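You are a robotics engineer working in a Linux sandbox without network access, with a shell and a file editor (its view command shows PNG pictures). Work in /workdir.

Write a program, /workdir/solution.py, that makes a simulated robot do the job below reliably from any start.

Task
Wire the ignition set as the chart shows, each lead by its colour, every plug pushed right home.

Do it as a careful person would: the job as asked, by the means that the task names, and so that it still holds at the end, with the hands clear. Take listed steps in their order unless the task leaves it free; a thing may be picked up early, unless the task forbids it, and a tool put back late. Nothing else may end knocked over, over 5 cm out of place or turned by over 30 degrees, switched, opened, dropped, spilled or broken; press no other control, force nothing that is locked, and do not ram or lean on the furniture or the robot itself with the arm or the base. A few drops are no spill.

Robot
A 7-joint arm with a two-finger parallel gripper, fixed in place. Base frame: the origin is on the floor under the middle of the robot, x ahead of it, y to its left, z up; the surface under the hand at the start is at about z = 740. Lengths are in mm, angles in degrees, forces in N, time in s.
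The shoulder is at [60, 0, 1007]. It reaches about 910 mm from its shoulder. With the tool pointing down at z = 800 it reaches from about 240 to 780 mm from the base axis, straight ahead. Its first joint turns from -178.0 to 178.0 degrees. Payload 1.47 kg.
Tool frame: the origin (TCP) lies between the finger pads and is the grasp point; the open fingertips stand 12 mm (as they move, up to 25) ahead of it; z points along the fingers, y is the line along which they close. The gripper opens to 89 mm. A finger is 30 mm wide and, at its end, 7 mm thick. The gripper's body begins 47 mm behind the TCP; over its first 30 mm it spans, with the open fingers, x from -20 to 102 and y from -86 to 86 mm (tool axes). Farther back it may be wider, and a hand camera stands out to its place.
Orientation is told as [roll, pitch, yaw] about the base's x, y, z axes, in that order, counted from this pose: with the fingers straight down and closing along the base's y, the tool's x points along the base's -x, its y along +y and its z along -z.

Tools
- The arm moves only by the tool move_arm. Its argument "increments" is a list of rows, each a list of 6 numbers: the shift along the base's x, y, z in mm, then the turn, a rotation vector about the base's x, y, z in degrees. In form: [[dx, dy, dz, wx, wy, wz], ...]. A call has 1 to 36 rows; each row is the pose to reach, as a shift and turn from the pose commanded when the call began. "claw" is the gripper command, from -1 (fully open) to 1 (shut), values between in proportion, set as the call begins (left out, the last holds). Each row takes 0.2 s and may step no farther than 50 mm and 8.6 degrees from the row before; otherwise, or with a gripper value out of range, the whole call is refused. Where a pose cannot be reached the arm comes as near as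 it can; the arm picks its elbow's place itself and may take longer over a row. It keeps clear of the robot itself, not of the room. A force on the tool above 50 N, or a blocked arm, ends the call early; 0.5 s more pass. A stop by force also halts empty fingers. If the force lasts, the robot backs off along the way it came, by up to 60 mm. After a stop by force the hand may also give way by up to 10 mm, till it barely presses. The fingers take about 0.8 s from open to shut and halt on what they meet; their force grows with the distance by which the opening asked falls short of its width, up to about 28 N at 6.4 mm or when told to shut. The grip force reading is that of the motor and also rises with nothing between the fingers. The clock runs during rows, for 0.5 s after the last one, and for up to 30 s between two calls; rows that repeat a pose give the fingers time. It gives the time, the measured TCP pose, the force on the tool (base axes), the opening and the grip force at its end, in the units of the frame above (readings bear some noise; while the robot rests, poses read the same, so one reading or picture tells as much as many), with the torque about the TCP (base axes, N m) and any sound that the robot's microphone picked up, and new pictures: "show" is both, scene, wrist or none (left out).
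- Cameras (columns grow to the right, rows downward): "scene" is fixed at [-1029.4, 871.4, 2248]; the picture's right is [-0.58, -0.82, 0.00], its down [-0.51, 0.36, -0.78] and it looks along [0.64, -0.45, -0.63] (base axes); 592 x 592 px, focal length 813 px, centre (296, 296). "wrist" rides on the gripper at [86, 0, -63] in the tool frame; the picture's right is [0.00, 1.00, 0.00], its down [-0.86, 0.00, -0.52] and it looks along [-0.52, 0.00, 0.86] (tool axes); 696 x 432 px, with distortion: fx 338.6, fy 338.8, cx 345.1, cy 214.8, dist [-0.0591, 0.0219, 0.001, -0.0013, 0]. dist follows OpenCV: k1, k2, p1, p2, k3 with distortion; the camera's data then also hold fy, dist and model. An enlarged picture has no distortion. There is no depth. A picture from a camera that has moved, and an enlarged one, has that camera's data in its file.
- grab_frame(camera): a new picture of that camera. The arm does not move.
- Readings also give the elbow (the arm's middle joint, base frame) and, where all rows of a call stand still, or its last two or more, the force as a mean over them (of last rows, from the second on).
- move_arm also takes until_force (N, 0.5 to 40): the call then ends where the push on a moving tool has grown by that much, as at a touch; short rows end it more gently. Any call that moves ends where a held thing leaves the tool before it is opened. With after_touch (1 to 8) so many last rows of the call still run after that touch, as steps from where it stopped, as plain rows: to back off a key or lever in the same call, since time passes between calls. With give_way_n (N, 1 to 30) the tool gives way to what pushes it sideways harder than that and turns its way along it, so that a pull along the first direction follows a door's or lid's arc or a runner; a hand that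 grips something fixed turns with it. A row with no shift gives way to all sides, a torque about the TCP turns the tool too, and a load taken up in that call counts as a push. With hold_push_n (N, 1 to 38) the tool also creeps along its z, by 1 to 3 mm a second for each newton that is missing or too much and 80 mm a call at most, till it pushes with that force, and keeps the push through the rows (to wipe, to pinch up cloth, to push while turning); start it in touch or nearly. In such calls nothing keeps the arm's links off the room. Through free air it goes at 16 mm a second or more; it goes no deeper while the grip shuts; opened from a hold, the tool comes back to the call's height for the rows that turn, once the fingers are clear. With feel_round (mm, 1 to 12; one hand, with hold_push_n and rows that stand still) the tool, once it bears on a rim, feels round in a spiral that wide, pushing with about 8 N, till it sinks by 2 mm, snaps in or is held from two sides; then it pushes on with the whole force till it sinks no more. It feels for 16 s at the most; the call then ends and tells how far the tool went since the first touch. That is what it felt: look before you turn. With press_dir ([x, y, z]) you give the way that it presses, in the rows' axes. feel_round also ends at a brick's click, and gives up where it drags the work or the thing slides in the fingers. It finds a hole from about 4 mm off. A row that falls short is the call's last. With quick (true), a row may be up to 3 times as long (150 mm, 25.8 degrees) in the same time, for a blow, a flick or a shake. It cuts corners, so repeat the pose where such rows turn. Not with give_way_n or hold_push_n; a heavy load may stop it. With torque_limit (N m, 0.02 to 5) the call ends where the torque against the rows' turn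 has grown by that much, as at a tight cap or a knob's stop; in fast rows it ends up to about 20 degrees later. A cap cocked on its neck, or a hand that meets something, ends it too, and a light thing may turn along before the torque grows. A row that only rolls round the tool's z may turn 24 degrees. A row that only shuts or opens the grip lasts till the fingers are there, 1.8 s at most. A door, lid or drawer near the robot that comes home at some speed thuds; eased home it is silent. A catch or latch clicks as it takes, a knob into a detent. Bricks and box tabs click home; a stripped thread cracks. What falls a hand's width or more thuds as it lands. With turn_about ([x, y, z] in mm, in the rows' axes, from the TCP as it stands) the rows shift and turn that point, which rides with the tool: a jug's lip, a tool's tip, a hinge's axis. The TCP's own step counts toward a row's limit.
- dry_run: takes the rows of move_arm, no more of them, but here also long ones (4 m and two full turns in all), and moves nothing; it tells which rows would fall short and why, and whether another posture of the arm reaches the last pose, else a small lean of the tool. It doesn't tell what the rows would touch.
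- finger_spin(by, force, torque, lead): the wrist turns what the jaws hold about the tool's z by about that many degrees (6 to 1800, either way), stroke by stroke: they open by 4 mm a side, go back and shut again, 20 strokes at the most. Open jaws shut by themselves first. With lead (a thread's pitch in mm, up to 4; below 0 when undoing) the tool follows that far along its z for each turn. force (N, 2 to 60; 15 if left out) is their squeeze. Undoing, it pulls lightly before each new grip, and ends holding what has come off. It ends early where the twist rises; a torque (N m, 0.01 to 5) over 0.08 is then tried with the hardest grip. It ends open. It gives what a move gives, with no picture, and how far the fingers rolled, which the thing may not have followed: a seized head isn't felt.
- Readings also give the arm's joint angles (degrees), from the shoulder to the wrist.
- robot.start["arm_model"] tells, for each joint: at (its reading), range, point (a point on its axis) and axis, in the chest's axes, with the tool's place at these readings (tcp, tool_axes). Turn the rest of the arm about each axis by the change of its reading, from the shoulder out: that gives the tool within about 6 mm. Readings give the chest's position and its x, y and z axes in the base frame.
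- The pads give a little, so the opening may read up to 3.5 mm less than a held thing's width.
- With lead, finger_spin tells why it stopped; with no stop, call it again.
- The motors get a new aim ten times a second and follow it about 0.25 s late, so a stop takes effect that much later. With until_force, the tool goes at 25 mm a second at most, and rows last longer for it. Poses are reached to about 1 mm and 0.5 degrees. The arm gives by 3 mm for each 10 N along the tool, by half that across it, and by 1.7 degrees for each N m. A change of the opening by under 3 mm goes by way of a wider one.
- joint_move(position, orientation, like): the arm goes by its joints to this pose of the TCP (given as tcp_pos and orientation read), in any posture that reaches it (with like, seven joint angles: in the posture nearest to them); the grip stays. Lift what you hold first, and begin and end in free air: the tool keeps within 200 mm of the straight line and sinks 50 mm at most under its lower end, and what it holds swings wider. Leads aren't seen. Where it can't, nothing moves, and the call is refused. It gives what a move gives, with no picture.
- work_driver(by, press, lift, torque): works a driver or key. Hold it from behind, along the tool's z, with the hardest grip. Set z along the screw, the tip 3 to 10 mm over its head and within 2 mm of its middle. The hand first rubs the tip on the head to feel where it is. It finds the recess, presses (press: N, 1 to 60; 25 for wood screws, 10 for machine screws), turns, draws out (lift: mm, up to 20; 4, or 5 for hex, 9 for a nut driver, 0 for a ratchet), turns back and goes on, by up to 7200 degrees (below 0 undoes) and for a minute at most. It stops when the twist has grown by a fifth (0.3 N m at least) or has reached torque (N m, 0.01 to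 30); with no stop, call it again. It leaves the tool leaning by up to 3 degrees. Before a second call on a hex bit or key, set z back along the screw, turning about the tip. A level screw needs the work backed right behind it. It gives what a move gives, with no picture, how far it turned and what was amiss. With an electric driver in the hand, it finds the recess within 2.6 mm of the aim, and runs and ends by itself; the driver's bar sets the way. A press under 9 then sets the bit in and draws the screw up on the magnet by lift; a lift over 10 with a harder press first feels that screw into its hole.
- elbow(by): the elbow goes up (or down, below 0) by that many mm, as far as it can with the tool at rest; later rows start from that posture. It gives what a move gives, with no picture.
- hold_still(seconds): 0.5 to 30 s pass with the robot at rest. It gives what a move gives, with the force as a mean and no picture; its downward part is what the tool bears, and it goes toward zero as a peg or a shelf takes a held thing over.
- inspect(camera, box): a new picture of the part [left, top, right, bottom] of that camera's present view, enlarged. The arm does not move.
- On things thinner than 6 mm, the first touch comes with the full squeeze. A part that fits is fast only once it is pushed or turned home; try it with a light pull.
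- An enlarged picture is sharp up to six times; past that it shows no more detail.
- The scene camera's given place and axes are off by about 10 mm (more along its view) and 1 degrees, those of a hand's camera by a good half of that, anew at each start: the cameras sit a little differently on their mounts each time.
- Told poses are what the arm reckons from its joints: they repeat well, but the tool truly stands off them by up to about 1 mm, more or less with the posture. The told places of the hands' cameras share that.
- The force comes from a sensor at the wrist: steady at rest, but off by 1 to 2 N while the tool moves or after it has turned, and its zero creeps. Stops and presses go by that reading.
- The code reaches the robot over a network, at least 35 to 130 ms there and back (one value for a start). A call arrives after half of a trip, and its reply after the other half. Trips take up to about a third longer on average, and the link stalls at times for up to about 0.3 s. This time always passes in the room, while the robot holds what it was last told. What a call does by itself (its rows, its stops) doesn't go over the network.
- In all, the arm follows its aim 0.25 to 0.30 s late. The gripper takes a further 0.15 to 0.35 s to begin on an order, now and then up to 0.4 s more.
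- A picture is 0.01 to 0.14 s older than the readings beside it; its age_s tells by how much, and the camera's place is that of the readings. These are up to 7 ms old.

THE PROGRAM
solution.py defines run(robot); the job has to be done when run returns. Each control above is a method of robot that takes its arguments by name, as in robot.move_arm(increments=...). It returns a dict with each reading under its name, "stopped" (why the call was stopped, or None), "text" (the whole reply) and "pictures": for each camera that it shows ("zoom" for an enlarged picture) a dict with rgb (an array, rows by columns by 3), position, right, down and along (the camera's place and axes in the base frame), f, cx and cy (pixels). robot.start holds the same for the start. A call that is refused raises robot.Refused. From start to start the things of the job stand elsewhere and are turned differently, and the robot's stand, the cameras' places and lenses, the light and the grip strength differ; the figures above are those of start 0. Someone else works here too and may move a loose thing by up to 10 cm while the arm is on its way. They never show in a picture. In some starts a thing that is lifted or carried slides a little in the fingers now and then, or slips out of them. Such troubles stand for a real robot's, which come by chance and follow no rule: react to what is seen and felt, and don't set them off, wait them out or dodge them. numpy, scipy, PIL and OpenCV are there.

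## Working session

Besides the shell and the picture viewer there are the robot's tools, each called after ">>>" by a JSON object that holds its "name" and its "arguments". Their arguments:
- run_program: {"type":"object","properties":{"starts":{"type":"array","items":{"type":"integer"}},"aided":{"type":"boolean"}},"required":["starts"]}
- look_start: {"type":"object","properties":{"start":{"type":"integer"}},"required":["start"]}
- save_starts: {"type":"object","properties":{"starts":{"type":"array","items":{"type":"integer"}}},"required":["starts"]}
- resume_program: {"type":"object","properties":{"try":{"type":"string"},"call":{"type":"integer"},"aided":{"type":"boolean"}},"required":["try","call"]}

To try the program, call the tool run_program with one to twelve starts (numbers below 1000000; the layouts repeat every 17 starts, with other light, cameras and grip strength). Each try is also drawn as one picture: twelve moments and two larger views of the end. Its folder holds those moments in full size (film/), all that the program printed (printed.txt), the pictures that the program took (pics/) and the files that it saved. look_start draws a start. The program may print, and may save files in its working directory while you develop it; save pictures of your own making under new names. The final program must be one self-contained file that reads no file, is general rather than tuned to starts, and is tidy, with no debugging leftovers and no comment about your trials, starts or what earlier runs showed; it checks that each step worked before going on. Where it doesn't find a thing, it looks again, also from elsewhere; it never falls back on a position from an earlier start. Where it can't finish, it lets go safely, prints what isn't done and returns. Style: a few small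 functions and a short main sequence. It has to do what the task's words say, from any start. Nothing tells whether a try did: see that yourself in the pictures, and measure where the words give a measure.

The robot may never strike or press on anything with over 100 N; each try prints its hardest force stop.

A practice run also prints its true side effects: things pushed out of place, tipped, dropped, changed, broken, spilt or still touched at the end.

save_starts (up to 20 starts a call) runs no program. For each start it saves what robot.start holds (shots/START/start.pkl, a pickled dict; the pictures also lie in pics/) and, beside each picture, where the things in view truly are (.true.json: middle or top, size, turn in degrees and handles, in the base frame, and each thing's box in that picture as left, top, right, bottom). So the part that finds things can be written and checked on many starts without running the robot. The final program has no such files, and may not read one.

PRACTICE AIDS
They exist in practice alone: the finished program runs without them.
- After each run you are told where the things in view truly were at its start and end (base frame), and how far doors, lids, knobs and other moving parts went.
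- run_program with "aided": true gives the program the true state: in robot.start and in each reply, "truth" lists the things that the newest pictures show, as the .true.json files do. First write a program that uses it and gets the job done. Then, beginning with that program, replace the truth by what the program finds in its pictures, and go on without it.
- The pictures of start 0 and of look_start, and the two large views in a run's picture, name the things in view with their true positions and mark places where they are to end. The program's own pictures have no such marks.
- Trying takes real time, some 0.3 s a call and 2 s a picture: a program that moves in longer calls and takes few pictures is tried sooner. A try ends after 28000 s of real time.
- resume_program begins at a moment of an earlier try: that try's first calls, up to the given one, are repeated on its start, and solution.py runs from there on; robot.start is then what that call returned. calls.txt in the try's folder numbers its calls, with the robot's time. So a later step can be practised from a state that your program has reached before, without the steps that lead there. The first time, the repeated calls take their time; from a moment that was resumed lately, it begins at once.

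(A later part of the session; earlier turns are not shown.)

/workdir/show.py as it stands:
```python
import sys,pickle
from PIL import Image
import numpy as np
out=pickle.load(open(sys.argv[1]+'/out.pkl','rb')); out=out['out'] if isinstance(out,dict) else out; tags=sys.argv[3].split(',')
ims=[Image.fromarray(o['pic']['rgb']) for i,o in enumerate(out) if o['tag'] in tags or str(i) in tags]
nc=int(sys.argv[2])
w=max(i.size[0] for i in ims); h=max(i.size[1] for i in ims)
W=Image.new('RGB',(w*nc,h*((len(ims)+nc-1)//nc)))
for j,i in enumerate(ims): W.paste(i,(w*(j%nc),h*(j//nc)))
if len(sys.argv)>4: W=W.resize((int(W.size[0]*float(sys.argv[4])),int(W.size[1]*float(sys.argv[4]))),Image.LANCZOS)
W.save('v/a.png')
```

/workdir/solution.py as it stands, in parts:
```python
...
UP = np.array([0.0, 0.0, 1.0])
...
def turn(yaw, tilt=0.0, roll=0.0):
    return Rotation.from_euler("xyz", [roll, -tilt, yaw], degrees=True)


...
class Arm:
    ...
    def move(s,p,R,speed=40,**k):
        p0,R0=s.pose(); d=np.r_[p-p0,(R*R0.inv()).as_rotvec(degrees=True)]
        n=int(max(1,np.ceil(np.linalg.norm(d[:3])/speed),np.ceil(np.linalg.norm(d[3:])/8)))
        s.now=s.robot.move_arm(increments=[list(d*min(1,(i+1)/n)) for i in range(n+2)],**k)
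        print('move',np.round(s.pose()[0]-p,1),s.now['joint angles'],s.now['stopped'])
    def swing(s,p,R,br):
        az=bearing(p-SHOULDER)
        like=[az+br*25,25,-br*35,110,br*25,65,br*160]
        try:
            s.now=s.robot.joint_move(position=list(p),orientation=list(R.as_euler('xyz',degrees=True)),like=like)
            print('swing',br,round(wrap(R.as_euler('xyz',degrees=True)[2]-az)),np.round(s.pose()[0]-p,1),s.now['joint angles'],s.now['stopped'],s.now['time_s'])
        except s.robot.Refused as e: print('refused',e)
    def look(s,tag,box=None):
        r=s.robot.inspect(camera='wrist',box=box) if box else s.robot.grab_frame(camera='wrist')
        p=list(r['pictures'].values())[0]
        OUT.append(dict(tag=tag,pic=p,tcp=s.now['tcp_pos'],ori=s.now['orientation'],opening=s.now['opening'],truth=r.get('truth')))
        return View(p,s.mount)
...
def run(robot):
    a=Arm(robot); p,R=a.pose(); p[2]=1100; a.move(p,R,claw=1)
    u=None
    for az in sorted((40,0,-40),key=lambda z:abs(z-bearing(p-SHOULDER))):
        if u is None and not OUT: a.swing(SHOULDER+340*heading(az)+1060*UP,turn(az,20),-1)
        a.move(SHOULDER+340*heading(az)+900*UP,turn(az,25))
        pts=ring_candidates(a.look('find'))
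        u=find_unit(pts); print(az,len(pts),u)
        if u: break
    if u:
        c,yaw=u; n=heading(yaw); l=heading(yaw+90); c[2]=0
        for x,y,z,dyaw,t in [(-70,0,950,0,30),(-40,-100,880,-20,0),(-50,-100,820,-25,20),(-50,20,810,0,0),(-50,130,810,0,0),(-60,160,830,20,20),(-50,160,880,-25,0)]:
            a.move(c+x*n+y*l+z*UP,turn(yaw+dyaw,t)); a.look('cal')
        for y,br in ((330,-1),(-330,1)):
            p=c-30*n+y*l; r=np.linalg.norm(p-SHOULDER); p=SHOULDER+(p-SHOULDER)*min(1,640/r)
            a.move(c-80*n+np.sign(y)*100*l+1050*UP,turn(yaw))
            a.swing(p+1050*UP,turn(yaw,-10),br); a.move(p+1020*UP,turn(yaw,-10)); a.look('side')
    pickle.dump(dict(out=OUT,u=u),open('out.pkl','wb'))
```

>>> {"name": "run_program", "arguments": {"starts": [0,12]}}

```text
start 0: the program ran to its end; ended at 39 s after 28 calls; force stops 0; side effects: none; picture: runs/009_start0/film.png
truly, at the start (base frame, mm): red lead middle [480.0, 258.0, 743.0]; red plug middle [578.0, 273.0, 746.0], turned -67.0 degrees; red plug middle [599.0, 225.0, 746.0], turned -67.0 degrees; blue lead middle [285.0, 221.0, 743.0]; blue plug middle [401.0, 249.0, 746.0], turned -89.0 degrees; blue plug middle [402.0, 197.0, 746.0], turned -89.0 degrees; yellow lead middle [327.0, -418.0, 743.0]; yellow plug middle [444.0, -394.0, 746.0], turned -91.0 degrees; yellow plug middle [443.0, -446.0, 746.0], turned -91.0 degrees; green lead middle [343.0, -306.0, 745.0]; brake pad box middle [480.0, 420.0, 749.0], turned 3.0 degrees; brown mailer right inner wall middle [348.0, 436.0, 741.0], turned to -0.0 degrees (shut 90.0, open 0.0); brown mailer right wall top middle [348.0, 470.0, 741.0], turned to -0.0 degrees (shut 90.0, open 0.0); brown mailer right back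 ear middle [430.0, 517.0, 741.0], turned to 0.0 degrees (shut 90.0, open 0.0); brown mailer right lid wing middle [512.0, 525.0, 741.0], turned to 0.0 degrees (shut 90.0, open 0.0); brown mailer right outer wall middle [348.0, 505.0, 741.0], turned to -0.0 degrees (shut 90.0, open 0.0)
truly, at the end (base frame, mm): red lead middle [480.0, 258.0, 743.0]; red plug middle [578.0, 273.0, 746.0], turned -67.0 degrees; red plug middle [599.0, 225.0, 746.0], turned -67.0 degrees; blue lead middle [285.0, 221.0, 743.0]; blue plug middle [401.0, 249.0, 746.0], turned -89.0 degrees; blue plug middle [402.0, 197.0, 746.0], turned -89.0 degrees; yellow lead middle [327.0, -418.0, 743.0]; yellow plug middle [444.0, -394.0, 746.0], turned -91.0 degrees; yellow plug middle [443.0, -446.0, 746.0], turned -91.0 degrees; green lead middle [343.0, -306.0, 745.0]; green plug middle [491.0, -316.0, 746.0], turned -97.0 degrees
truly, parts that move: brown mailer right inner wall turns from 90 (shut) to 0 (open) degrees: -0 at the start, -0 to -0 on the way, -0 at the end; brown mailer right wall top turns from 90 (shut) to 0 (open) degrees: -0 at the start, -0 to -0 on the way, -0 at the end; brown mailer right back ear turns from 90 (shut) to 0 (open) degrees: 0 at the start, 0 to 0 on the way, 0 at the end; brown mailer right lid wing turns from 90 (shut) to 0 (open) degrees: 0 at the start, 0 to 0 on the way, 0 at the end; brown mailer right outer wall turns from 90 (shut) to 0 (open) degrees: -0 at the start, -0 to -0 on the way, -0 at the end; brown mailer right front ear turns from 90 (shut) to 0 (open) degrees: -0 at the start, -0 to -0 on the way, -0 at the end
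move [-0.1  0.4  0.2] [29.4, 1.4, 4.9, 93.5, -0.3, 85.2, -145.6] None
swing -1 0 [-0.8  0.1 -0.6] [68.6, -47.9, -20.5, 144.3, -21.6, 63.1, -161.5] None 3.5
move [-0.1 -0.3  0.7] [60.5, -39.5, -27.6, 168.8, -35.5, 26.0, -155.5] None
40 2 None
move [ 1.  -0.2 -0.5] [28.0, -41.5, -36.2, 167.8, -46.6, 28.9, -148.3] None
0 6 (array([397.34758731, -56.08483804, 776.        ]), np.float64(0.7367658553797062))
move [0.5 0.8 0.4] [17.0, -83.9, -38.3, 175.0, -45.7, 58.7, -164.4] None
move [-0.7 -0.8  0.2] [38.8, -41.6, -63.9, 148.0, -42.5, 61.5, -155.2] None
move [0.2 0.8 0. ] [24.0, -37.2, -69.9, 166.1, -76.6, 27.6, -133.4] None
move [-0.3 -0.2  0. ] [51.5, -35.4, -66.2, 161.3, -48.1, 45.9, -153.0] None
move [-0.5 -0.2 -0.3] [68.1, -28.3, -60.5, 161.3, -39.1, 40.5, -138.1] None
move [0.5 0.6 0.1] [52.9, -39.5, -50.5, 174.1, -64.8, 26.8, -138.5] None
move [ 0.  -0.2 -0.1] [62.8, -35.0, -43.1, 155.9, -29.0, 54.6, -112.5] None
move [ 0.1 -0.2 -0.6] [62.3, -56.0, -32.1, 137.9, -26.0, 93.2, -139.2] None
swing -1 -41 [-0.1  0.4 -0.2] [30.5, -7.3, 7.5, 110.1, 6.8, 85.2, -144.1] None 26.2
move [-0.3 -0.5  0.1] [30.6, -7.3, 7.6, 114.9, 7.0, 80.3, -144.1] None
move [ 0.5 -0.3  0.2] [45.4, -62.0, -44.5, 130.4, -38.8, 100.4, -168.2] None
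swing 1 52 [-0.3  0.1  0.2] [-23.1, 9.7, -27.2, 91.8, -3.3, 85.7, 129.5] None 37.5
move [ 0.4 -0.3  0. ] [-23.0, 10.3, -27.1, 96.1, -3.2, 81.3, 129.9] None

start 12: the program ran to its end; ended at 40 s after 28 calls; force stops 0; side effects: none; picture: runs/009_start12/film.png
truly, at the start (base frame, mm): red lead middle [117.0, 440.0, 742.0]; red plug middle [135.0, 559.0, 746.0], turned -21.0 degrees; red plug middle [184.0, 541.0, 746.0], turned -21.0 degrees; blue lead middle [215.0, 413.0, 743.0]; blue plug middle [267.0, 521.0, 746.0], turned -39.0 degrees; blue plug middle [308.0, 489.0, 746.0], turned -39.0 degrees; yellow lead middle [761.0, 142.0, 743.0]; yellow plug middle [842.0, 233.0, 746.0], turned -60.0 degrees; yellow plug middle [868.0, 188.0, 746.0], turned -60.0 degrees; green lead middle [627.0, 95.0, 745.0]; green plug middle [762.0, 188.0, 746.0], turned -50.0 degrees
truly, at the end (base frame, mm): red lead middle [117.0, 440.0, 742.0]; red plug middle [135.0, 559.0, 746.0], turned -21.0 degrees; red plug middle [184.0, 541.0, 746.0], turned -21.0 degrees; blue lead middle [215.0, 413.0, 743.0]; blue plug middle [267.0, 521.0, 746.0], turned -39.0 degrees; blue plug middle [308.0, 489.0, 746.0], turned -39.0 degrees; yellow lead middle [761.0, 142.0, 743.0]; yellow plug middle [868.0, 188.0, 746.0], turned -60.0 degrees; green lead middle [627.0, 95.0, 745.0]; green plug middle [762.0, 188.0, 746.0], turned -50.0 degrees; wiring chart middle [662.0, 429.0, 873.0], turned -45.0 degrees
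truly, parts that move: brown mailer right inner wall turns from 90 (shut) to 0 (open) degrees: -0 at the start, -0 to -0 on the way, -0 at the end; brown mailer right wall top turns from 90 (shut) to 0 (open) degrees: -0 at the start, -0 to -0 on the way, -0 at the end; brown mailer right outer wall turns from 90 (shut) to 0 (open) degrees: -0 at the start, -0 to -0 on the way, -0 at the end; brown mailer right back ear turns from 90 (shut) to 0 (open) degrees: 0 at the start, 0 to 0 on the way, 0 at the end; brown mailer right lid wing turns from 90 (shut) to 0 (open) degrees: 0 at the start, 0 to 0 on the way, 0 at the end; brown mailer right front ear turns from 90 (shut) to 0 (open) degrees: -0 at the start, -0 to -0 on the way, -0 at the end
move [-0.2 -0.4  0.2] [68.1, -36.8, -35.0, 120.3, -20.1, 91.0, -141.6] None
swing -1 0 [-0.1 -0.2  0. ] [38.6, -51.1, -27.0, 143.5, -29.1, 66.3, -154.9] None 2.6
move [-0.2  0.3  0. ] [29.9, -42.6, -37.7, 167.5, -48.4, 30.7, -146.5] None
0 1 None
move [0.  0.1 0. ] [61.9, -39.8, -29.7, 168.8, -38.3, 25.9, -154.3] None
40 7 (array([451.01449823, 309.05611885, 776.        ]), np.float64(44.507245213354814))
move [0.7 0.  0. ] [73.3, -28.4, -40.2, 152.9, -31.5, 22.6, -166.2] None
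move [-0.5  0.2 -0.1] [143.4, -18.1, -114.3, 122.0, -21.1, 51.8, -163.2] None
move [ 0.3 -0.7  0.1] [146.7, -13.2, -125.8, 141.8, -45.5, 14.6, -138.7] None
move [-0.8  0.7 -0.2] [151.8, -29.5, -110.4, 130.7, -40.0, 45.7, -155.5] None
move [ 0.6 -0.9  0.3] [165.1, -32.6, -109.2, 129.2, -43.2, 47.8, -139.5] None
move [ 0.   0.5 -0.2] [149.8, -24.0, -98.8, 144.7, -59.3, 20.6, -144.0] None
move [-0.1 -0.   0.5] [161.0, -23.3, -98.8, 125.7, -28.8, 54.3, -120.4] None
move [-0.1  0.2 -0.4] [130.3, -34.1, -61.7, 114.4, -29.8, 84.0, -147.7] None
swing -1 -31 [-0.3  0.2 -0.1] [41.3, 26.7, 44.4, 74.1, -11.9, 94.1, -140.5] None 26.4
move [ 0.5 -0.2 -0.4] [39.9, 26.3, 44.4, 79.9, -11.9, 88.9, -141.2] None
move [ 0.3 -0.1  0. ] [111.4, -32.1, -69.3, 109.3, -29.9, 84.1, -175.6] None
swing 1 39 [ 0.2 -0.5  0.1] [18.7, 40.6, -23.8, 46.7, 8.4, 102.2, 136.1] None 38.6
move [-0.9  0.9 -0.3] [21.0, 37.8, -24.1, 56.7, 7.6, 95.3, 136.3] None
```

```bash
cd /workdir; for d in $(ls -d runs/* | tail -2); do cat $d/printed.txt | cut -c1-300; done;  python3 show.py $d 3 find,cal,side 0.7
```

```text
move [-0.1  0.4  0.2] [29.4, 1.4, 4.9, 93.5, -0.3, 85.2, -145.6] None
swing -1 0 [-0.8  0.1 -0.6] [68.6, -47.9, -20.5, 144.3, -21.6, 63.1, -161.5] None 3.5
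move [-0.1 -0.3  0.7] [60.5, -39.5, -27.6, 168.8, -35.5, 26.0, -155.5] None
40 2 None
move [ 1.  -0.2 -0.5] [28.0, -41.5, -36.2, 167.8, -46.6, 28.9, -148.3] None
0 6 (array([397.34758731, -56.08483804, 776.        ]), np.float64(0.7367658553797062))
move [0.5 0.8 0.4] [17.0, -83.9, -38.3, 175.0, -45.7, 58.7, -164.4] None
move [-0.7 -0.8  0.2] [38.8, -41.6, -63.9, 148.0, -42.5, 61.5, -155.2] None
move [0.2 0.8 0. ] [24.0, -37.2, -69.9, 166.1, -76.6, 27.6, -133.4] None
move [-0.3 -0.2  0. ] [51.5, -35.4, -66.2, 161.3, -48.1, 45.9, -153.0] None
move [-0.5 -0.2 -0.3] [68.1, -28.3, -60.5, 161.3, -39.1, 40.5, -138.1] None
move [0.5 0.6 0.1] [52.9, -39.5, -50.5, 174.1, -64.8, 26.8, -138.5] None
move [ 0.  -0.2 -0.1] [62.8, -35.0, -43.1, 155.9, -29.0, 54.6, -112.5] None
move [ 0.1 -0.2 -0.6] [62.3, -56.0, -32.1, 137.9, -26.0, 93.2, -139.2] None
swing -1 -41 [-0.1  0.4 -0.2] [30.5, -7.3, 7.5, 110.1, 6.8, 85.2, -144.1] None 26.2
move [-0.3 -0.5  0.1] [30.6, -7.3, 7.6, 114.9, 7.0, 80.3, -144.1] None
move [ 0.5 -0.3  0.2] [45.4, -62.0, -44.5, 130.4, -38.8, 100.4, -168.2] None
swing 1 52 [-0.3  0.1  0.2] [-23.1, 9.7, -27.2, 91.8, -3.3, 85.7, 129.5] None 37.5
move [ 0.4 -0.3  0. ] [-23.0, 10.3, -27.1, 96.1, -3.2, 81.3, 129.9] None
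move [-0.2 -0.4  0.2] [68.1, -36.8, -35.0, 120.3, -20.1, 91.0, -141.6] None
swing -1 0 [-0.1 -0.2  0. ] [38.6, -51.1, -27.0, 143.5, -29.1, 66.3, -154.9] None 2.6
move [-0.2  0.3  0. ] [29.9, -42.6, -37.7, 167.5, -48.4, 30.7, -146.5] None
0 1 None
move [0.  0.1 0. ] [61.9, -39.8, -29.7, 168.8, -38.3, 25.9, -154.3] None
40 7 (array([451.01449823, 309.05611885, 776.        ]), np.float64(44.507245213354814))
move [0.7 0.  0. ] [73.3, -28.4, -40.2, 152.9, -31.5, 22.6, -166.2] None
move [-0.5  0.2 -0.1] [143.4, -18.1, -114.3, 122.0, -21.1, 51.8, -163.2] None
move [ 0.3 -0.7  0.1] [146.7, -13.2, -125.8, 141.8, -45.5, 14.6, -138.7] None
move [-0.8  0.7 -0.2] [151.8, -29.5, -110.4, 130.7, -40.0, 45.7, -155.5] None
move [ 0.6 -0.9  0.3] [165.1, -32.6, -109.2, 129.2, -43.2, 47.8, -139.5] None
move [ 0.   0.5 -0.2] [149.8, -24.0, -98.8, 144.7, -59.3, 20.6, -144.0] None
move [-0.1 -0.   0.5] [161.0, -23.3, -98.8, 125.7, -28.8, 54.3, -120.4] None
move [-0.1  0.2 -0.4] [130.3, -34.1, -61.7, 114.4, -29.8, 84.0, -147.7] None
swing -1 -31 [-0.3  0.2 -0.1] [41.3, 26.7, 44.4, 74.1, -11.9, 94.1, -140.5] None 26.4
move [ 0.5 -0.2 -0.4] [39.9, 26.3, 44.4, 79.9, -11.9, 88.9, -141.2] None
move [ 0.3 -0.1  0. ] [111.4, -32.1, -69.3, 109.3, -29.9, 84.1, -175.6] None
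swing 1 39 [ 0.2 -0.5  0.1] [18.7, 40.6, -23.8, 46.7, 8.4, 102.2, 136.1] None 38.6
move [-0.9  0.9 -0.3] [21.0, 37.8, -24.1, 56.7, 7.6, 95.3, 136.3] None
```

View /workdir/v/a.png

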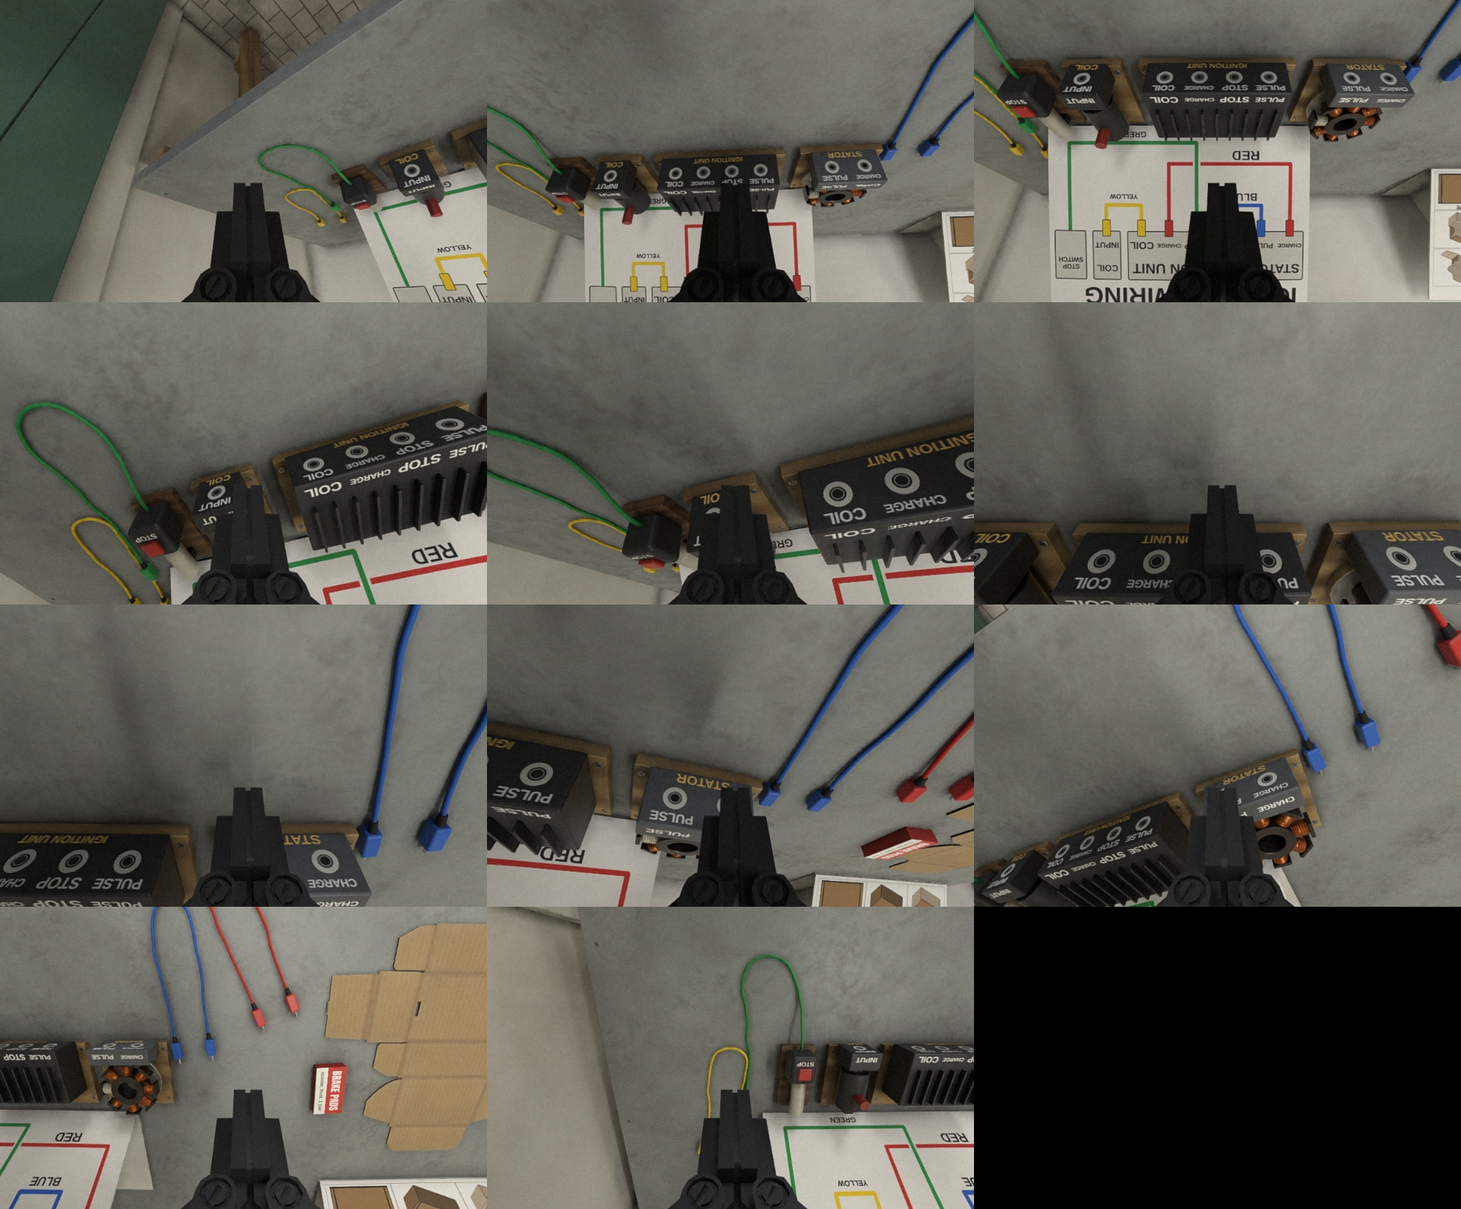

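```bash
cd /workdir; python3 - <<'EOF'
s=open('solution.py').read()
s=s.replace("        print('move',","        0 and print('move',").replace("            print('swing',","            0 and print('swing',").replace("; print(az,len(pts),u)","").replace("claw=1)","claw=-1)")
s=s.replace("    if u:\n","    print(u)\n    if u:\n")
s=s.replace("[(-70,0,950,0,30),(-40,-100,880,-20,0),(-50,-100,820,-25,20),(-50,20,810,0,0),(-50,130,810,0,0),(-60,160,830,20,20),(-50,160,880,-25,0)]","[(-20,0,970,0,30),(-20,-100,880,-25,0),(-30,-100,830,-25,20),(-45,0,800,0,0),(-45,160,800,0,0),(-30,140,840,20,20),(-20,140,880,-25,0)]")
s=s.replace("a.look('side')","a.look('side'); a.move(p-70*n+980*UP,turn(yaw,0)); a.look('side')")
open('solution.py','w').write(s)
EOF
cp solution.py survey_dev.py
```

```text
(no output)
```

>>> {"name": "run_program", "arguments": {"starts": [1,2,4,5,6,7,8,9,10,11,12,13], "aided": true}}

```text
start 1: the program ran to its end; ended at 41 s after 30 calls; force stops 0; side effects: none; picture: runs/010_start1/film.png
truly, at the start (base frame, mm): red lead middle [156.0, 641.0, 743.0]; red plug middle [235.0, 731.0, 746.0], turned -54.0 degrees; red plug middle [266.0, 689.0, 746.0], turned -54.0 degrees; blue lead middle [196.0, 539.0, 743.0]; blue plug middle [278.0, 626.0, 746.0], turned -56.0 degrees; blue plug middle [307.0, 583.0, 746.0], turned -56.0 degrees; yellow lead middle [620.0, 20.0, 742.0]; yellow plug middle [675.0, 126.0, 746.0], turned -40.0 degrees; yellow plug middle [715.0, 93.0, 746.0], turned -40.0 degrees; green lead middle [598.0, 157.0, 745.0]; green plug middle [718.0, 240.0, 746.0], turned -50.0 degrees
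truly, at the end (base frame, mm): red lead middle [156.0, 641.0, 743.0]; red plug middle [235.0, 731.0, 746.0], turned -54.0 degrees; red plug middle [266.0, 689.0, 746.0], turned -54.0 degrees; blue lead middle [196.0, 539.0, 743.0]; blue plug middle [278.0, 626.0, 746.0], turned -56.0 degrees; blue plug middle [307.0, 583.0, 746.0], turned -56.0 degrees; yellow lead middle [620.0, 20.0, 742.0]; yellow plug middle [675.0, 126.0, 746.0], turned -40.0 degrees; yellow plug middle [715.0, 93.0, 746.0], turned -40.0 degrees; green lead middle [598.0, 157.0, 745.0]; green plug middle [718.0, 240.0, 746.0], turned -50.0 degrees
truly, parts that move: brown mailer right inner wall turns from 90 (shut) to 0 (open) degrees: -0 at the start, -0 to -0 on the way, -0 at the end; brown mailer right wall top turns from 90 (shut) to 0 (open) degrees: -0 at the start, -0 to -0 on the way, -0 at the end; brown mailer right outer wall turns from 90 (shut) to 0 (open) degrees: -0 at the start, -0 to -0 on the way, -0 at the end; brown mailer right back ear turns from 90 (shut) to 0 (open) degrees: 0 at the start, 0 to 0 on the way, 0 at the end; brown mailer right front ear turns from 90 (shut) to 0 (open) degrees: -0 at the start, -0 to -0 on the way, -0 at the end
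(array([451.64943036, 375.79143983, 776.        ]), np.float64(43.95084317604445))

start 2: the program ran to its end; ended at 47 s after 32 calls; force stops 0; side effects: none; picture: runs/010_start2/film.png
truly, at the start (base frame, mm): red lead middle [515.0, 207.0, 743.0]; red plug middle [634.0, 224.0, 746.0], turned -94.0 degrees; red plug middle [630.0, 173.0, 746.0], turned -94.0 degrees; blue lead middle [305.0, 161.0, 743.0]; blue plug middle [423.0, 138.0, 746.0], turned -113.0 degrees; blue plug middle [403.0, 91.0, 746.0], turned -113.0 degrees; yellow lead middle [311.0, -524.0, 743.0]; yellow plug middle [422.0, -479.0, 746.0], turned -80.0 degrees; yellow plug middle [431.0, -530.0, 746.0], turned -80.0 degrees; green lead middle [371.0, -357.0, 745.0]; green plug middle [502.0, -379.0, 746.0], turned -86.0 degrees
truly, at the end (base frame, mm): red lead middle [515.0, 207.0, 743.0]; red plug middle [634.0, 224.0, 746.0], turned -94.0 degrees; red plug middle [630.0, 173.0, 746.0], turned -94.0 degrees; blue lead middle [305.0, 161.0, 743.0]; blue plug middle [423.0, 138.0, 746.0], turned -113.0 degrees; blue plug middle [403.0, 91.0, 746.0], turned -113.0 degrees; yellow lead middle [311.0, -524.0, 743.0]; yellow plug middle [422.0, -479.0, 746.0], turned -80.0 degrees; yellow plug middle [431.0, -530.0, 746.0], turned -80.0 degrees; green lead middle [371.0, -357.0, 745.0]; green plug middle [502.0, -379.0, 746.0], turned -86.0 degrees
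truly, parts that move: brown mailer right inner wall turns from 90 (shut) to 0 (open) degrees: -0 at the start, -0 to -0 on the way, -0 at the end; brown mailer right wall top turns from 90 (shut) to 0 (open) degrees: -0 at the start, -0 to -0 on the way, -0 at the end; brown mailer right outer wall turns from 90 (shut) to 0 (open) degrees: -0 at the start, -0 to -0 on the way, -0 at the end; brown mailer right back ear turns from 90 (shut) to 0 (open) degrees: 0 at the start, 0 to 0 on the way, 0 at the end; brown mailer right front ear turns from 90 (shut) to 0 (open) degrees: -0 at the start, -0 to -0 on the way, -0 at the end
(array([448.86867041, -96.09433755, 776.        ]), np.float64(-0.03812372184603939))

start 4: the program ran to its end; ended at 47 s after 30 calls; force stops 0; side effects: none; picture: runs/010_start4/film.png
truly, at the start (base frame, mm): red lead middle [719.0, -24.0, 743.0]; red plug middle [785.0, -126.0, 746.0], turned -163.0 degrees; red plug middle [736.0, -141.0, 746.0], turned -163.0 degrees; blue lead middle [468.0, -3.0, 743.0]; blue plug middle [586.0, -27.0, 746.0], turned -114.0 degrees; blue plug middle [565.0, -74.0, 746.0], turned -114.0 degrees; yellow lead middle [161.0, -570.0, 743.0]; yellow plug middle [268.0, -623.0, 746.0], turned -129.0 degrees; yellow plug middle [235.0, -663.0, 746.0], turned -129.0 degrees; green lead middle [154.0, -392.0, 745.0]; green plug middle [225.0, -527.0, 746.0], turned -137.0 degrees; wiring chart middle [596.0, -420.0, 873.0], turned -143.0 degrees
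truly, at the end (base frame, mm): red lead middle [719.0, -24.0, 743.0]; red plug middle [785.0, -126.0, 746.0], turned -163.0 degrees; red plug middle [736.0, -141.0, 746.0], turned -163.0 degrees; blue lead middle [468.0, -3.0, 743.0]; blue plug middle [586.0, -27.0, 746.0], turned -114.0 degrees; blue plug middle [565.0, -74.0, 746.0], turned -114.0 degrees; yellow lead middle [161.0, -570.0, 743.0]; yellow plug middle [268.0, -623.0, 746.0], turned -129.0 degrees; yellow plug middle [235.0, -663.0, 746.0], turned -129.0 degrees; green lead middle [154.0, -392.0, 745.0]; green plug middle [225.0, -527.0, 746.0], turned -137.0 degrees
truly, parts that move: brown mailer right inner wall turns from 90 (shut) to 0 (open) degrees: -0 at the start, -0 to -0 on the way, -0 at the end; brown mailer right wall top turns from 90 (shut) to 0 (open) degrees: -0 at the start, -0 to -0 on the way, -0 at the end; brown mailer right outer wall turns from 90 (shut) to 0 (open) degrees: -0 at the start, -0 to -0 on the way, -0 at the end; brown mailer right back ear turns from 90 (shut) to 0 (open) degrees: 0 at the start, 0 to 0 on the way, 0 at the end; brown mailer right front ear turns from 90 (shut) to 0 (open) degrees: -0 at the start, -0 to -0 on the way, -0 at the end; brown mailer right lid wing turns from 90 (shut) to 0 (open) degrees: 0 at the start, 0 to 0 on the way, 0 at the end
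(array([ 383.63263573, -244.46493291,  776.        ]), np.float64(-45.48323901062168))

start 5: the program ran to its end; ended at 40 s after 30 calls; force stops 0; side effects: none; picture: runs/010_start5/film.png
truly, at the start (base frame, mm): red lead middle [136.0, 736.0, 743.0]; red plug middle [240.0, 796.0, 746.0], turned -72.0 degrees; red plug middle [256.0, 746.0, 746.0], turned -72.0 degrees; blue lead middle [17.0, 523.0, 743.0]; blue plug middle [99.0, 610.0, 746.0], turned -56.0 degrees; blue plug middle [128.0, 567.0, 746.0], turned -56.0 degrees; yellow lead middle [501.0, 15.0, 743.0]; yellow plug middle [561.0, 118.0, 746.0], turned -43.0 degrees; yellow plug middle [600.0, 83.0, 746.0], turned -43.0 degrees; green lead middle [451.0, 150.0, 745.0]; green plug middle [567.0, 226.0, 746.0], turned -38.0 degrees
truly, at the end (base frame, mm): red lead middle [136.0, 736.0, 743.0]; red plug middle [240.0, 796.0, 746.0], turned -72.0 degrees; red plug middle [256.0, 746.0, 746.0], turned -72.0 degrees; blue lead middle [17.0, 523.0, 743.0]; blue plug middle [99.0, 610.0, 746.0], turned -56.0 degrees; blue plug middle [128.0, 567.0, 746.0], turned -56.0 degrees; yellow lead middle [501.0, 15.0, 743.0]; yellow plug middle [561.0, 118.0, 746.0], turned -43.0 degrees; yellow plug middle [600.0, 83.0, 746.0], turned -43.0 degrees; green lead middle [451.0, 150.0, 745.0]; green plug middle [567.0, 226.0, 746.0], turned -38.0 degrees
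truly, parts that move: brown mailer right inner wall turns from 90 (shut) to 0 (open) degrees: -0 at the start, -0 to -0 on the way, -0 at the end; brown mailer right lid wing turns from 90 (shut) to 0 (open) degrees: 0 at the start, 0 to 0 on the way, 0 at the end; brown mailer right wall top turns from 90 (shut) to 0 (open) degrees: -0 at the start, -0 to -0 on the way, -0 at the end; brown mailer right outer wall turns from 90 (shut) to 0 (open) degrees: -0 at the start, -0 to -0 on the way, -0 at the end; brown mailer right back ear turns from 90 (shut) to 0 (open) degrees: 0 at the start, 0 to 0 on the way, 0 at the end; brown mailer right front ear turns from 90 (shut) to 0 (open) degrees: -0 at the start, -0 to -0 on the way, -0 at the end
(array([309.83176787, 379.95373414, 776.        ]), np.float64(44.3734223904292))

start 6: the program ran to its end; ended at 43 s after 32 calls; force stops 0; side effects: none; picture: runs/010_start6/film.png
truly, at the start (base frame, mm): red lead middle [110.0, 547.0, 743.0]; red plug middle [105.0, 668.0, 746.0], turned -13.0 degrees; red plug middle [156.0, 657.0, 746.0], turned -11.0 degrees; blue lead middle [91.0, 475.0, 744.0]; blue plug middle [167.0, 566.0, 747.0], turned -52.0 degrees; blue plug middle [201.0, 526.0, 746.0], turned -50.0 degrees; yellow lead middle [663.0, -6.0, 743.0]; yellow plug middle [654.0, 114.0, 746.0], turned -8.0 degrees; yellow plug middle [706.0, 106.0, 746.0], turned -8.0 degrees; green lead middle [498.0, 126.0, 745.0]; green plug middle [622.0, 213.0, 746.0], turned -48.0 degrees
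truly, at the end (base frame, mm): red lead middle [110.0, 547.0, 743.0]; red plug middle [105.0, 668.0, 746.0], turned -13.0 degrees; red plug middle [156.0, 657.0, 746.0], turned -11.0 degrees; blue lead middle [91.0, 475.0, 744.0]; blue plug middle [167.0, 566.0, 747.0], turned -52.0 degrees; blue plug middle [201.0, 526.0, 746.0], turned -50.0 degrees; yellow lead middle [663.0, -6.0, 743.0]; yellow plug middle [654.0, 114.0, 746.0], turned -8.0 degrees; yellow plug middle [706.0, 106.0, 746.0], turned -8.0 degrees; green lead middle [498.0, 126.0, 745.0]; green plug middle [622.0, 213.0, 746.0], turned -48.0 degrees
truly, parts that move: brown mailer right inner wall turns from 90 (shut) to 0 (open) degrees: -0 at the start, -0 to -0 on the way, -0 at the end; brown mailer right wall top turns from 90 (shut) to 0 (open) degrees: -0 at the start, -0 to -0 on the way, -0 at the end; brown mailer right outer wall turns from 90 (shut) to 0 (open) degrees: -0 at the start, -0 to -0 on the way, -0 at the end; brown mailer right back ear turns from 90 (shut) to 0 (open) degrees: 0 at the start, 0 to 0 on the way, 0 at the end; brown mailer right front ear turns from 90 (shut) to 0 (open) degrees: -0 at the start, -0 to -0 on the way, -0 at the end
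(array([348.27312657, 345.74764879, 776.        ]), np.float64(44.150329111462796))

start 7: the program ran to its end; ended at 43 s after 32 calls; force stops 0; side effects: none; picture: runs/010_start7/film.png
truly, at the start (base frame, mm): red lead middle [-57.0, 611.0, 742.0]; red plug middle [-10.0, 721.0, 746.0], turned -35.0 degrees; red plug middle [32.0, 691.0, 746.0], turned -35.0 degrees; blue lead middle [127.0, 674.0, 743.0]; blue plug middle [219.0, 751.0, 746.0], turned -63.0 degrees; blue plug middle [243.0, 705.0, 746.0], turned -63.0 degrees; yellow lead middle [613.0, 208.0, 743.0]; yellow plug middle [650.0, 322.0, 746.0], turned -31.0 degrees; yellow plug middle [695.0, 295.0, 746.0], turned -31.0 degrees; green lead middle [467.0, 240.0, 745.0]; green plug middle [581.0, 343.0, 746.0], turned -46.0 degrees
truly, at the end (base frame, mm): red lead middle [-57.0, 611.0, 742.0]; red plug middle [-10.0, 721.0, 746.0], turned -35.0 degrees; red plug middle [32.0, 691.0, 746.0], turned -35.0 degrees; blue lead middle [127.0, 674.0, 743.0]; blue plug middle [219.0, 751.0, 746.0], turned -63.0 degrees; blue plug middle [243.0, 705.0, 746.0], turned -63.0 degrees; yellow lead middle [613.0, 208.0, 743.0]; yellow plug middle [650.0, 322.0, 746.0], turned -31.0 degrees; yellow plug middle [695.0, 295.0, 746.0], turned -31.0 degrees; green lead middle [467.0, 240.0, 745.0]; green plug middle [581.0, 343.0, 746.0], turned -46.0 degrees
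truly, parts that move: brown mailer right inner wall turns from 90 (shut) to 0 (open) degrees: -0 at the start, -0 to -0 on the way, -0 at the end; brown mailer right wall top turns from 90 (shut) to 0 (open) degrees: -0 at the start, -0 to -0 on the way, -0 at the end; brown mailer right outer wall turns from 90 (shut) to 0 (open) degrees: -0 at the start, -0 to -0 on the way, -0 at the end; brown mailer right back ear turns from 90 (shut) to 0 (open) degrees: 0 at the start, 0 to 0 on the way, 0 at the end; brown mailer right front ear turns from 90 (shut) to 0 (open) degrees: -0 at the start, -0 to -0 on the way, -0 at the end
(array([315.13044299, 450.99785415, 776.        ]), np.float64(46.779814591733))
refused it found no way there; nothing moved

start 8: the program ran to its end; ended at 48 s after 34 calls; force stops 0; side effects: none; picture: runs/010_start8/film.png
truly, at the start (base frame, mm): red lead middle [118.0, 470.0, 743.0]; red plug middle [206.0, 552.0, 746.0], turned -61.0 degrees; red plug middle [231.0, 508.0, 746.0], turned -63.0 degrees; blue lead middle [204.0, 501.0, 743.0]; blue plug middle [306.0, 566.0, 746.0], turned -70.0 degrees; blue plug middle [323.0, 516.0, 746.0], turned -69.0 degrees; yellow lead middle [684.0, -96.0, 743.0]; yellow plug middle [723.0, 17.0, 746.0], turned -31.0 degrees; yellow plug middle [767.0, -10.0, 746.0], turned -31.0 degrees; green lead middle [607.0, 22.0, 745.0]; green plug middle [734.0, 110.0, 746.0], turned -52.0 degrees
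truly, at the end (base frame, mm): red lead middle [118.0, 470.0, 743.0]; red plug middle [206.0, 552.0, 746.0], turned -61.0 degrees; red plug middle [231.0, 508.0, 746.0], turned -63.0 degrees; blue lead middle [204.0, 501.0, 743.0]; blue plug middle [306.0, 566.0, 746.0], turned -70.0 degrees; blue plug middle [323.0, 516.0, 746.0], turned -69.0 degrees; yellow lead middle [684.0, -96.0, 743.0]; yellow plug middle [723.0, 17.0, 746.0], turned -31.0 degrees; yellow plug middle [767.0, -10.0, 746.0], turned -31.0 degrees; green lead middle [607.0, 22.0, 745.0]; green plug middle [734.0, 110.0, 746.0], turned -52.0 degrees
truly, parts that move: brown mailer right inner wall turns from 90 (shut) to 0 (open) degrees: -0 at the start, -0 to -0 on the way, -0 at the end; brown mailer right wall top turns from 90 (shut) to 0 (open) degrees: -0 at the start, -0 to -0 on the way, -0 at the end; brown mailer right outer wall turns from 90 (shut) to 0 (open) degrees: -0 at the start, -0 to -0 on the way, -0 at the end; brown mailer right back ear turns from 90 (shut) to 0 (open) degrees: 0 at the start, 0 to 0 on the way, 0 at the end; brown mailer right front ear turns from 90 (shut) to 0 (open) degrees: -0 at the start, -0 to -0 on the way, -0 at the end
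(array([442.1484749 , 230.22384164, 776.        ]), np.float64(44.72809165583055))

start 9: the program ran to its end; ended at 40 s after 30 calls; force stops 0; side effects: none; picture: runs/010_start9/film.png
truly, at the start (base frame, mm): red lead middle [140.0, 652.0, 743.0]; red plug middle [235.0, 731.0, 746.0], turned -71.0 degrees; red plug middle [252.0, 682.0, 746.0], turned -71.0 degrees; blue lead middle [203.0, 417.0, 743.0]; blue plug middle [218.0, 536.0, 746.0], turned -20.0 degrees; blue plug middle [267.0, 518.0, 746.0], turned -20.0 degrees; yellow lead middle [672.0, 161.0, 743.0]; yellow plug middle [749.0, 252.0, 746.0], turned -53.0 degrees; yellow plug middle [780.0, 211.0, 746.0], turned -53.0 degrees; green lead middle [567.0, 117.0, 746.0]; green plug middle [701.0, 185.0, 746.0], turned -46.0 degrees
truly, at the end (base frame, mm): red lead middle [140.0, 652.0, 743.0]; red plug middle [235.0, 731.0, 746.0], turned -71.0 degrees; red plug middle [252.0, 682.0, 746.0], turned -71.0 degrees; blue lead middle [203.0, 417.0, 743.0]; blue plug middle [218.0, 536.0, 746.0], turned -20.0 degrees; blue plug middle [267.0, 518.0, 746.0], turned -20.0 degrees; yellow lead middle [672.0, 161.0, 743.0]; yellow plug middle [749.0, 252.0, 746.0], turned -53.0 degrees; yellow plug middle [780.0, 211.0, 746.0], turned -53.0 degrees; green lead middle [567.0, 117.0, 746.0]; green plug middle [701.0, 185.0, 746.0], turned -46.0 degrees
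truly, parts that move: brown mailer right inner wall turns from 90 (shut) to 0 (open) degrees: 0 at the start, 0 to 0 on the way, 0 at the end; brown mailer right wall top turns from 90 (shut) to 0 (open) degrees: -0 at the start, -0 to -0 on the way, -0 at the end; brown mailer right outer wall turns from 90 (shut) to 0 (open) degrees: -0 at the start, -0 to -0 on the way, -0 at the end; brown mailer right back ear turns from 90 (shut) to 0 (open) degrees: 0 at the start, 0 to 0 on the way, 0 at the end; brown mailer right front ear turns from 90 (shut) to 0 (open) degrees: -0 at the start, -0 to -0 on the way, -0 at the end
(array([432.1226485 , 359.96468742, 776.        ]), np.float64(44.81080755876808))

start 10: the program ran to its end; ended at 42 s after 30 calls; force stops 0; side effects: none; picture: runs/010_start10/film.png
truly, at the start (base frame, mm): red lead middle [178.0, 589.0, 743.0]; red plug middle [201.0, 707.0, 746.0], turned -23.0 degrees; red plug middle [248.0, 687.0, 746.0], turned -23.0 degrees; blue lead middle [247.0, 562.0, 743.0]; blue plug middle [293.0, 673.0, 746.0], turned -35.0 degrees; blue plug middle [335.0, 643.0, 746.0], turned -35.0 degrees; yellow lead middle [670.0, 0.0, 743.0]; yellow plug middle [682.0, 119.0, 746.0], turned -19.0 degrees; yellow plug middle [732.0, 102.0, 746.0], turned -19.0 degrees; green lead middle [541.0, 94.0, 745.0]; green plug middle [663.0, 190.0, 746.0], turned -39.0 degrees; brown mailer right inner wall middle [8.0, 625.0, 741.0], turned to -0.0 degrees (shut 90.0, open 0.0); brown mailer right wall top middle [-16.0, 649.0, 741.0], turned to -0.0 degrees (shut 90.0, open 0.0); brown mailer right outer wall middle [-40.0, 674.0, 741.0], turned to -0.0 degrees (shut 90.0, open 0.0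); brake pad box middle [113.0, 707.0, 749.0], turned 48.0 degrees; brown mailer right back ear middle [9.0, 740.0, 741.0], turned to 0.0 degrees (shut 90.0, open 0.0)
truly, at the end (base frame, mm): red lead middle [178.0, 589.0, 743.0]; red plug middle [201.0, 707.0, 746.0], turned -23.0 degrees; red plug middle [248.0, 687.0, 746.0], turned -23.0 degrees; blue lead middle [247.0, 562.0, 743.0]; blue plug middle [293.0, 673.0, 746.0], turned -35.0 degrees; blue plug middle [335.0, 643.0, 746.0], turned -35.0 degrees; yellow lead middle [670.0, 0.0, 743.0]; yellow plug middle [682.0, 119.0, 746.0], turned -19.0 degrees; yellow plug middle [732.0, 102.0, 746.0], turned -19.0 degrees; green lead middle [541.0, 94.0, 745.0]; green plug middle [663.0, 190.0, 746.0], turned -39.0 degrees
truly, parts that move: brown mailer right inner wall turns from 90 (shut) to 0 (open) degrees: -0 at the start, -0 to -0 on the way, -0 at the end; brown mailer right wall top turns from 90 (shut) to 0 (open) degrees: -0 at the start, -0 to -0 on the way, -0 at the end; brown mailer right outer wall turns from 90 (shut) to 0 (open) degrees: -0 at the start, -0 to -0 on the way, -0 at the end; brown mailer right back ear turns from 90 (shut) to 0 (open) degrees: 0 at the start, 0 to 0 on the way, 0 at the end; brown mailer right front ear turns from 90 (shut) to 0 (open) degrees: -0 at the start, -0 to -0 on the way, -0 at the end
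(array([382.5383337, 312.667665 , 776.       ]), np.float64(44.924476326051995))

start 11: the program ran to its end; ended at 47 s after 32 calls; force stops 0; side effects: none; picture: runs/010_start11/film.png
truly, at the start (base frame, mm): red lead middle [402.0, 373.0, 743.0]; red plug middle [504.0, 425.0, 746.0], turned -78.0 degrees; red plug middle [527.0, 376.0, 746.0], turned -79.0 degrees; blue lead middle [395.0, 321.0, 743.0]; blue plug middle [529.0, 296.0, 746.0], turned -108.0 degrees; blue plug middle [471.0, 256.0, 746.0], turned -101.0 degrees; yellow lead middle [660.0, -247.0, 743.0]; yellow plug middle [783.0, -249.0, 746.0], turned -128.0 degrees; yellow plug middle [751.0, -290.0, 746.0], turned -128.0 degrees; green lead middle [483.0, -208.0, 745.0]; green plug middle [624.0, -216.0, 746.0], turned -88.0 degrees
truly, at the end (base frame, mm): red lead middle [402.0, 373.0, 743.0]; red plug middle [504.0, 425.0, 746.0], turned -78.0 degrees; red plug middle [527.0, 376.0, 746.0], turned -79.0 degrees; blue lead middle [395.0, 321.0, 743.0]; blue plug middle [529.0, 296.0, 746.0], turned -108.0 degrees; blue plug middle [471.0, 256.0, 746.0], turned -101.0 degrees; yellow lead middle [660.0, -247.0, 743.0]; yellow plug middle [783.0, -249.0, 746.0], turned -128.0 degrees; yellow plug middle [751.0, -290.0, 746.0], turned -128.0 degrees; green lead middle [483.0, -208.0, 745.0]; green plug middle [624.0, -216.0, 746.0], turned -88.0 degrees
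truly, parts that move: brown mailer right inner wall turns from 90 (shut) to 0 (open) degrees: -0 at the start, -0 to -0 on the way, -0 at the end; brown mailer right wall top turns from 90 (shut) to 0 (open) degrees: -0 at the start, -0 to -0 on the way, -0 at the end; brown mailer right outer wall turns from 90 (shut) to 0 (open) degrees: -0 at the start, -0 to -0 on the way, -0 at the end; brown mailer right back ear turns from 90 (shut) to 0 (open) degrees: 0 at the start, 0 to 0 on the way, 0 at the end; brown mailer right front ear turns from 90 (shut) to 0 (open) degrees: -0 at the start, -0 to -0 on the way, -0 at the end
(array([552.22669898,  43.53740182, 776.        ]), np.float64(-0.5406420929348957))

start 12: the program ran to its end; ended at 43 s after 32 calls; force stops 0; side effects: none; picture: runs/010_start12/film.png
truly, at the start (base frame, mm): red lead middle [117.0, 440.0, 742.0]; red plug middle [135.0, 559.0, 746.0], turned -21.0 degrees; red plug middle [184.0, 541.0, 746.0], turned -21.0 degrees; blue lead middle [215.0, 413.0, 743.0]; blue plug middle [267.0, 521.0, 746.0], turned -39.0 degrees; blue plug middle [308.0, 489.0, 746.0], turned -39.0 degrees; yellow lead middle [761.0, 142.0, 743.0]; yellow plug middle [842.0, 233.0, 746.0], turned -60.0 degrees; yellow plug middle [868.0, 188.0, 746.0], turned -60.0 degrees; green lead middle [627.0, 95.0, 745.0]; green plug middle [762.0, 188.0, 746.0], turned -50.0 degrees
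truly, at the end (base frame, mm): red lead middle [117.0, 440.0, 742.0]; red plug middle [135.0, 559.0, 746.0], turned -21.0 degrees; red plug middle [184.0, 541.0, 746.0], turned -21.0 degrees; blue lead middle [215.0, 413.0, 743.0]; blue plug middle [267.0, 521.0, 746.0], turned -39.0 degrees; blue plug middle [308.0, 489.0, 746.0], turned -39.0 degrees; yellow lead middle [761.0, 142.0, 743.0]; yellow plug middle [842.0, 233.0, 746.0], turned -60.0 degrees; yellow plug middle [868.0, 188.0, 746.0], turned -60.0 degrees; green lead middle [627.0, 95.0, 745.0]; green plug middle [762.0, 188.0, 746.0], turned -50.0 degrees
truly, parts that move: brown mailer right inner wall turns from 90 (shut) to 0 (open) degrees: -0 at the start, -0 to -0 on the way, -0 at the end; brown mailer right wall top turns from 90 (shut) to 0 (open) degrees: -0 at the start, -0 to -0 on the way, -0 at the end; brown mailer right outer wall turns from 90 (shut) to 0 (open) degrees: -0 at the start, -0 to -0 on the way, -0 at the end; brown mailer right back ear turns from 90 (shut) to 0 (open) degrees: 0 at the start, 0 to 0 on the way, 0 at the end; brown mailer right lid wing turns from 90 (shut) to 0 (open) degrees: 0 at the start, 0 to 0 on the way, 0 at the end; brown mailer right front ear turns from 90 (shut) to 0 (open) degrees: -0 at the start, -0 to -0 on the way, -0 at the end
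(array([451.06129735, 309.15195819, 776.        ]), np.float64(44.46462377928556))

start 13: the program ran to its end; ended at 47 s after 32 calls; force stops 0; side effects: none; picture: runs/010_start13/film.png
truly, at the start (base frame, mm): red lead middle [528.0, 275.0, 743.0]; red plug middle [624.0, 346.0, 746.0], turned -66.0 degrees; red plug middle [645.0, 299.0, 746.0], turned -66.0 degrees; blue lead middle [538.0, 182.0, 743.0]; blue plug middle [636.0, 230.0, 746.0], turned -60.0 degrees; blue plug middle [663.0, 185.0, 746.0], turned -60.0 degrees; yellow lead middle [577.0, -408.0, 743.0]; yellow plug middle [693.0, -379.0, 746.0], turned -89.0 degrees; yellow plug middle [694.0, -431.0, 746.0], turned -89.0 degrees; green lead middle [482.0, -307.0, 745.0]; green plug middle [622.0, -311.0, 746.0], turned -86.0 degrees
truly, at the end (base frame, mm): red lead middle [528.0, 275.0, 743.0]; red plug middle [624.0, 346.0, 746.0], turned -66.0 degrees; red plug middle [645.0, 299.0, 746.0], turned -66.0 degrees; blue lead middle [538.0, 182.0, 743.0]; blue plug middle [636.0, 230.0, 746.0], turned -60.0 degrees; blue plug middle [663.0, 185.0, 746.0], turned -60.0 degrees; yellow lead middle [577.0, -408.0, 743.0]; yellow plug middle [693.0, -379.0, 746.0], turned -89.0 degrees; yellow plug middle [694.0, -431.0, 746.0], turned -89.0 degrees; green lead middle [482.0, -307.0, 745.0]; green plug middle [622.0, -311.0, 746.0], turned -86.0 degrees
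truly, parts that move: brown mailer right inner wall turns from 90 (shut) to 0 (open) degrees: -0 at the start, -0 to -0 on the way, -0 at the end; brown mailer right wall top turns from 90 (shut) to 0 (open) degrees: -0 at the start, -0 to -0 on the way, -0 at the end; brown mailer right outer wall turns from 90 (shut) to 0 (open) degrees: -0 at the start, -0 to -0 on the way, -0 at the end; brown mailer right front ear turns from 90 (shut) to 0 (open) degrees: -0 at the start, -0 to -0 on the way, -0 at the end; brown mailer right back ear turns from 90 (shut) to 0 (open) degrees: 0 at the start, 0 to 0 on the way, 0 at the end
(array([527.03974482, -49.60788627, 776.        ]), np.float64(-1.4868478482725702))
```

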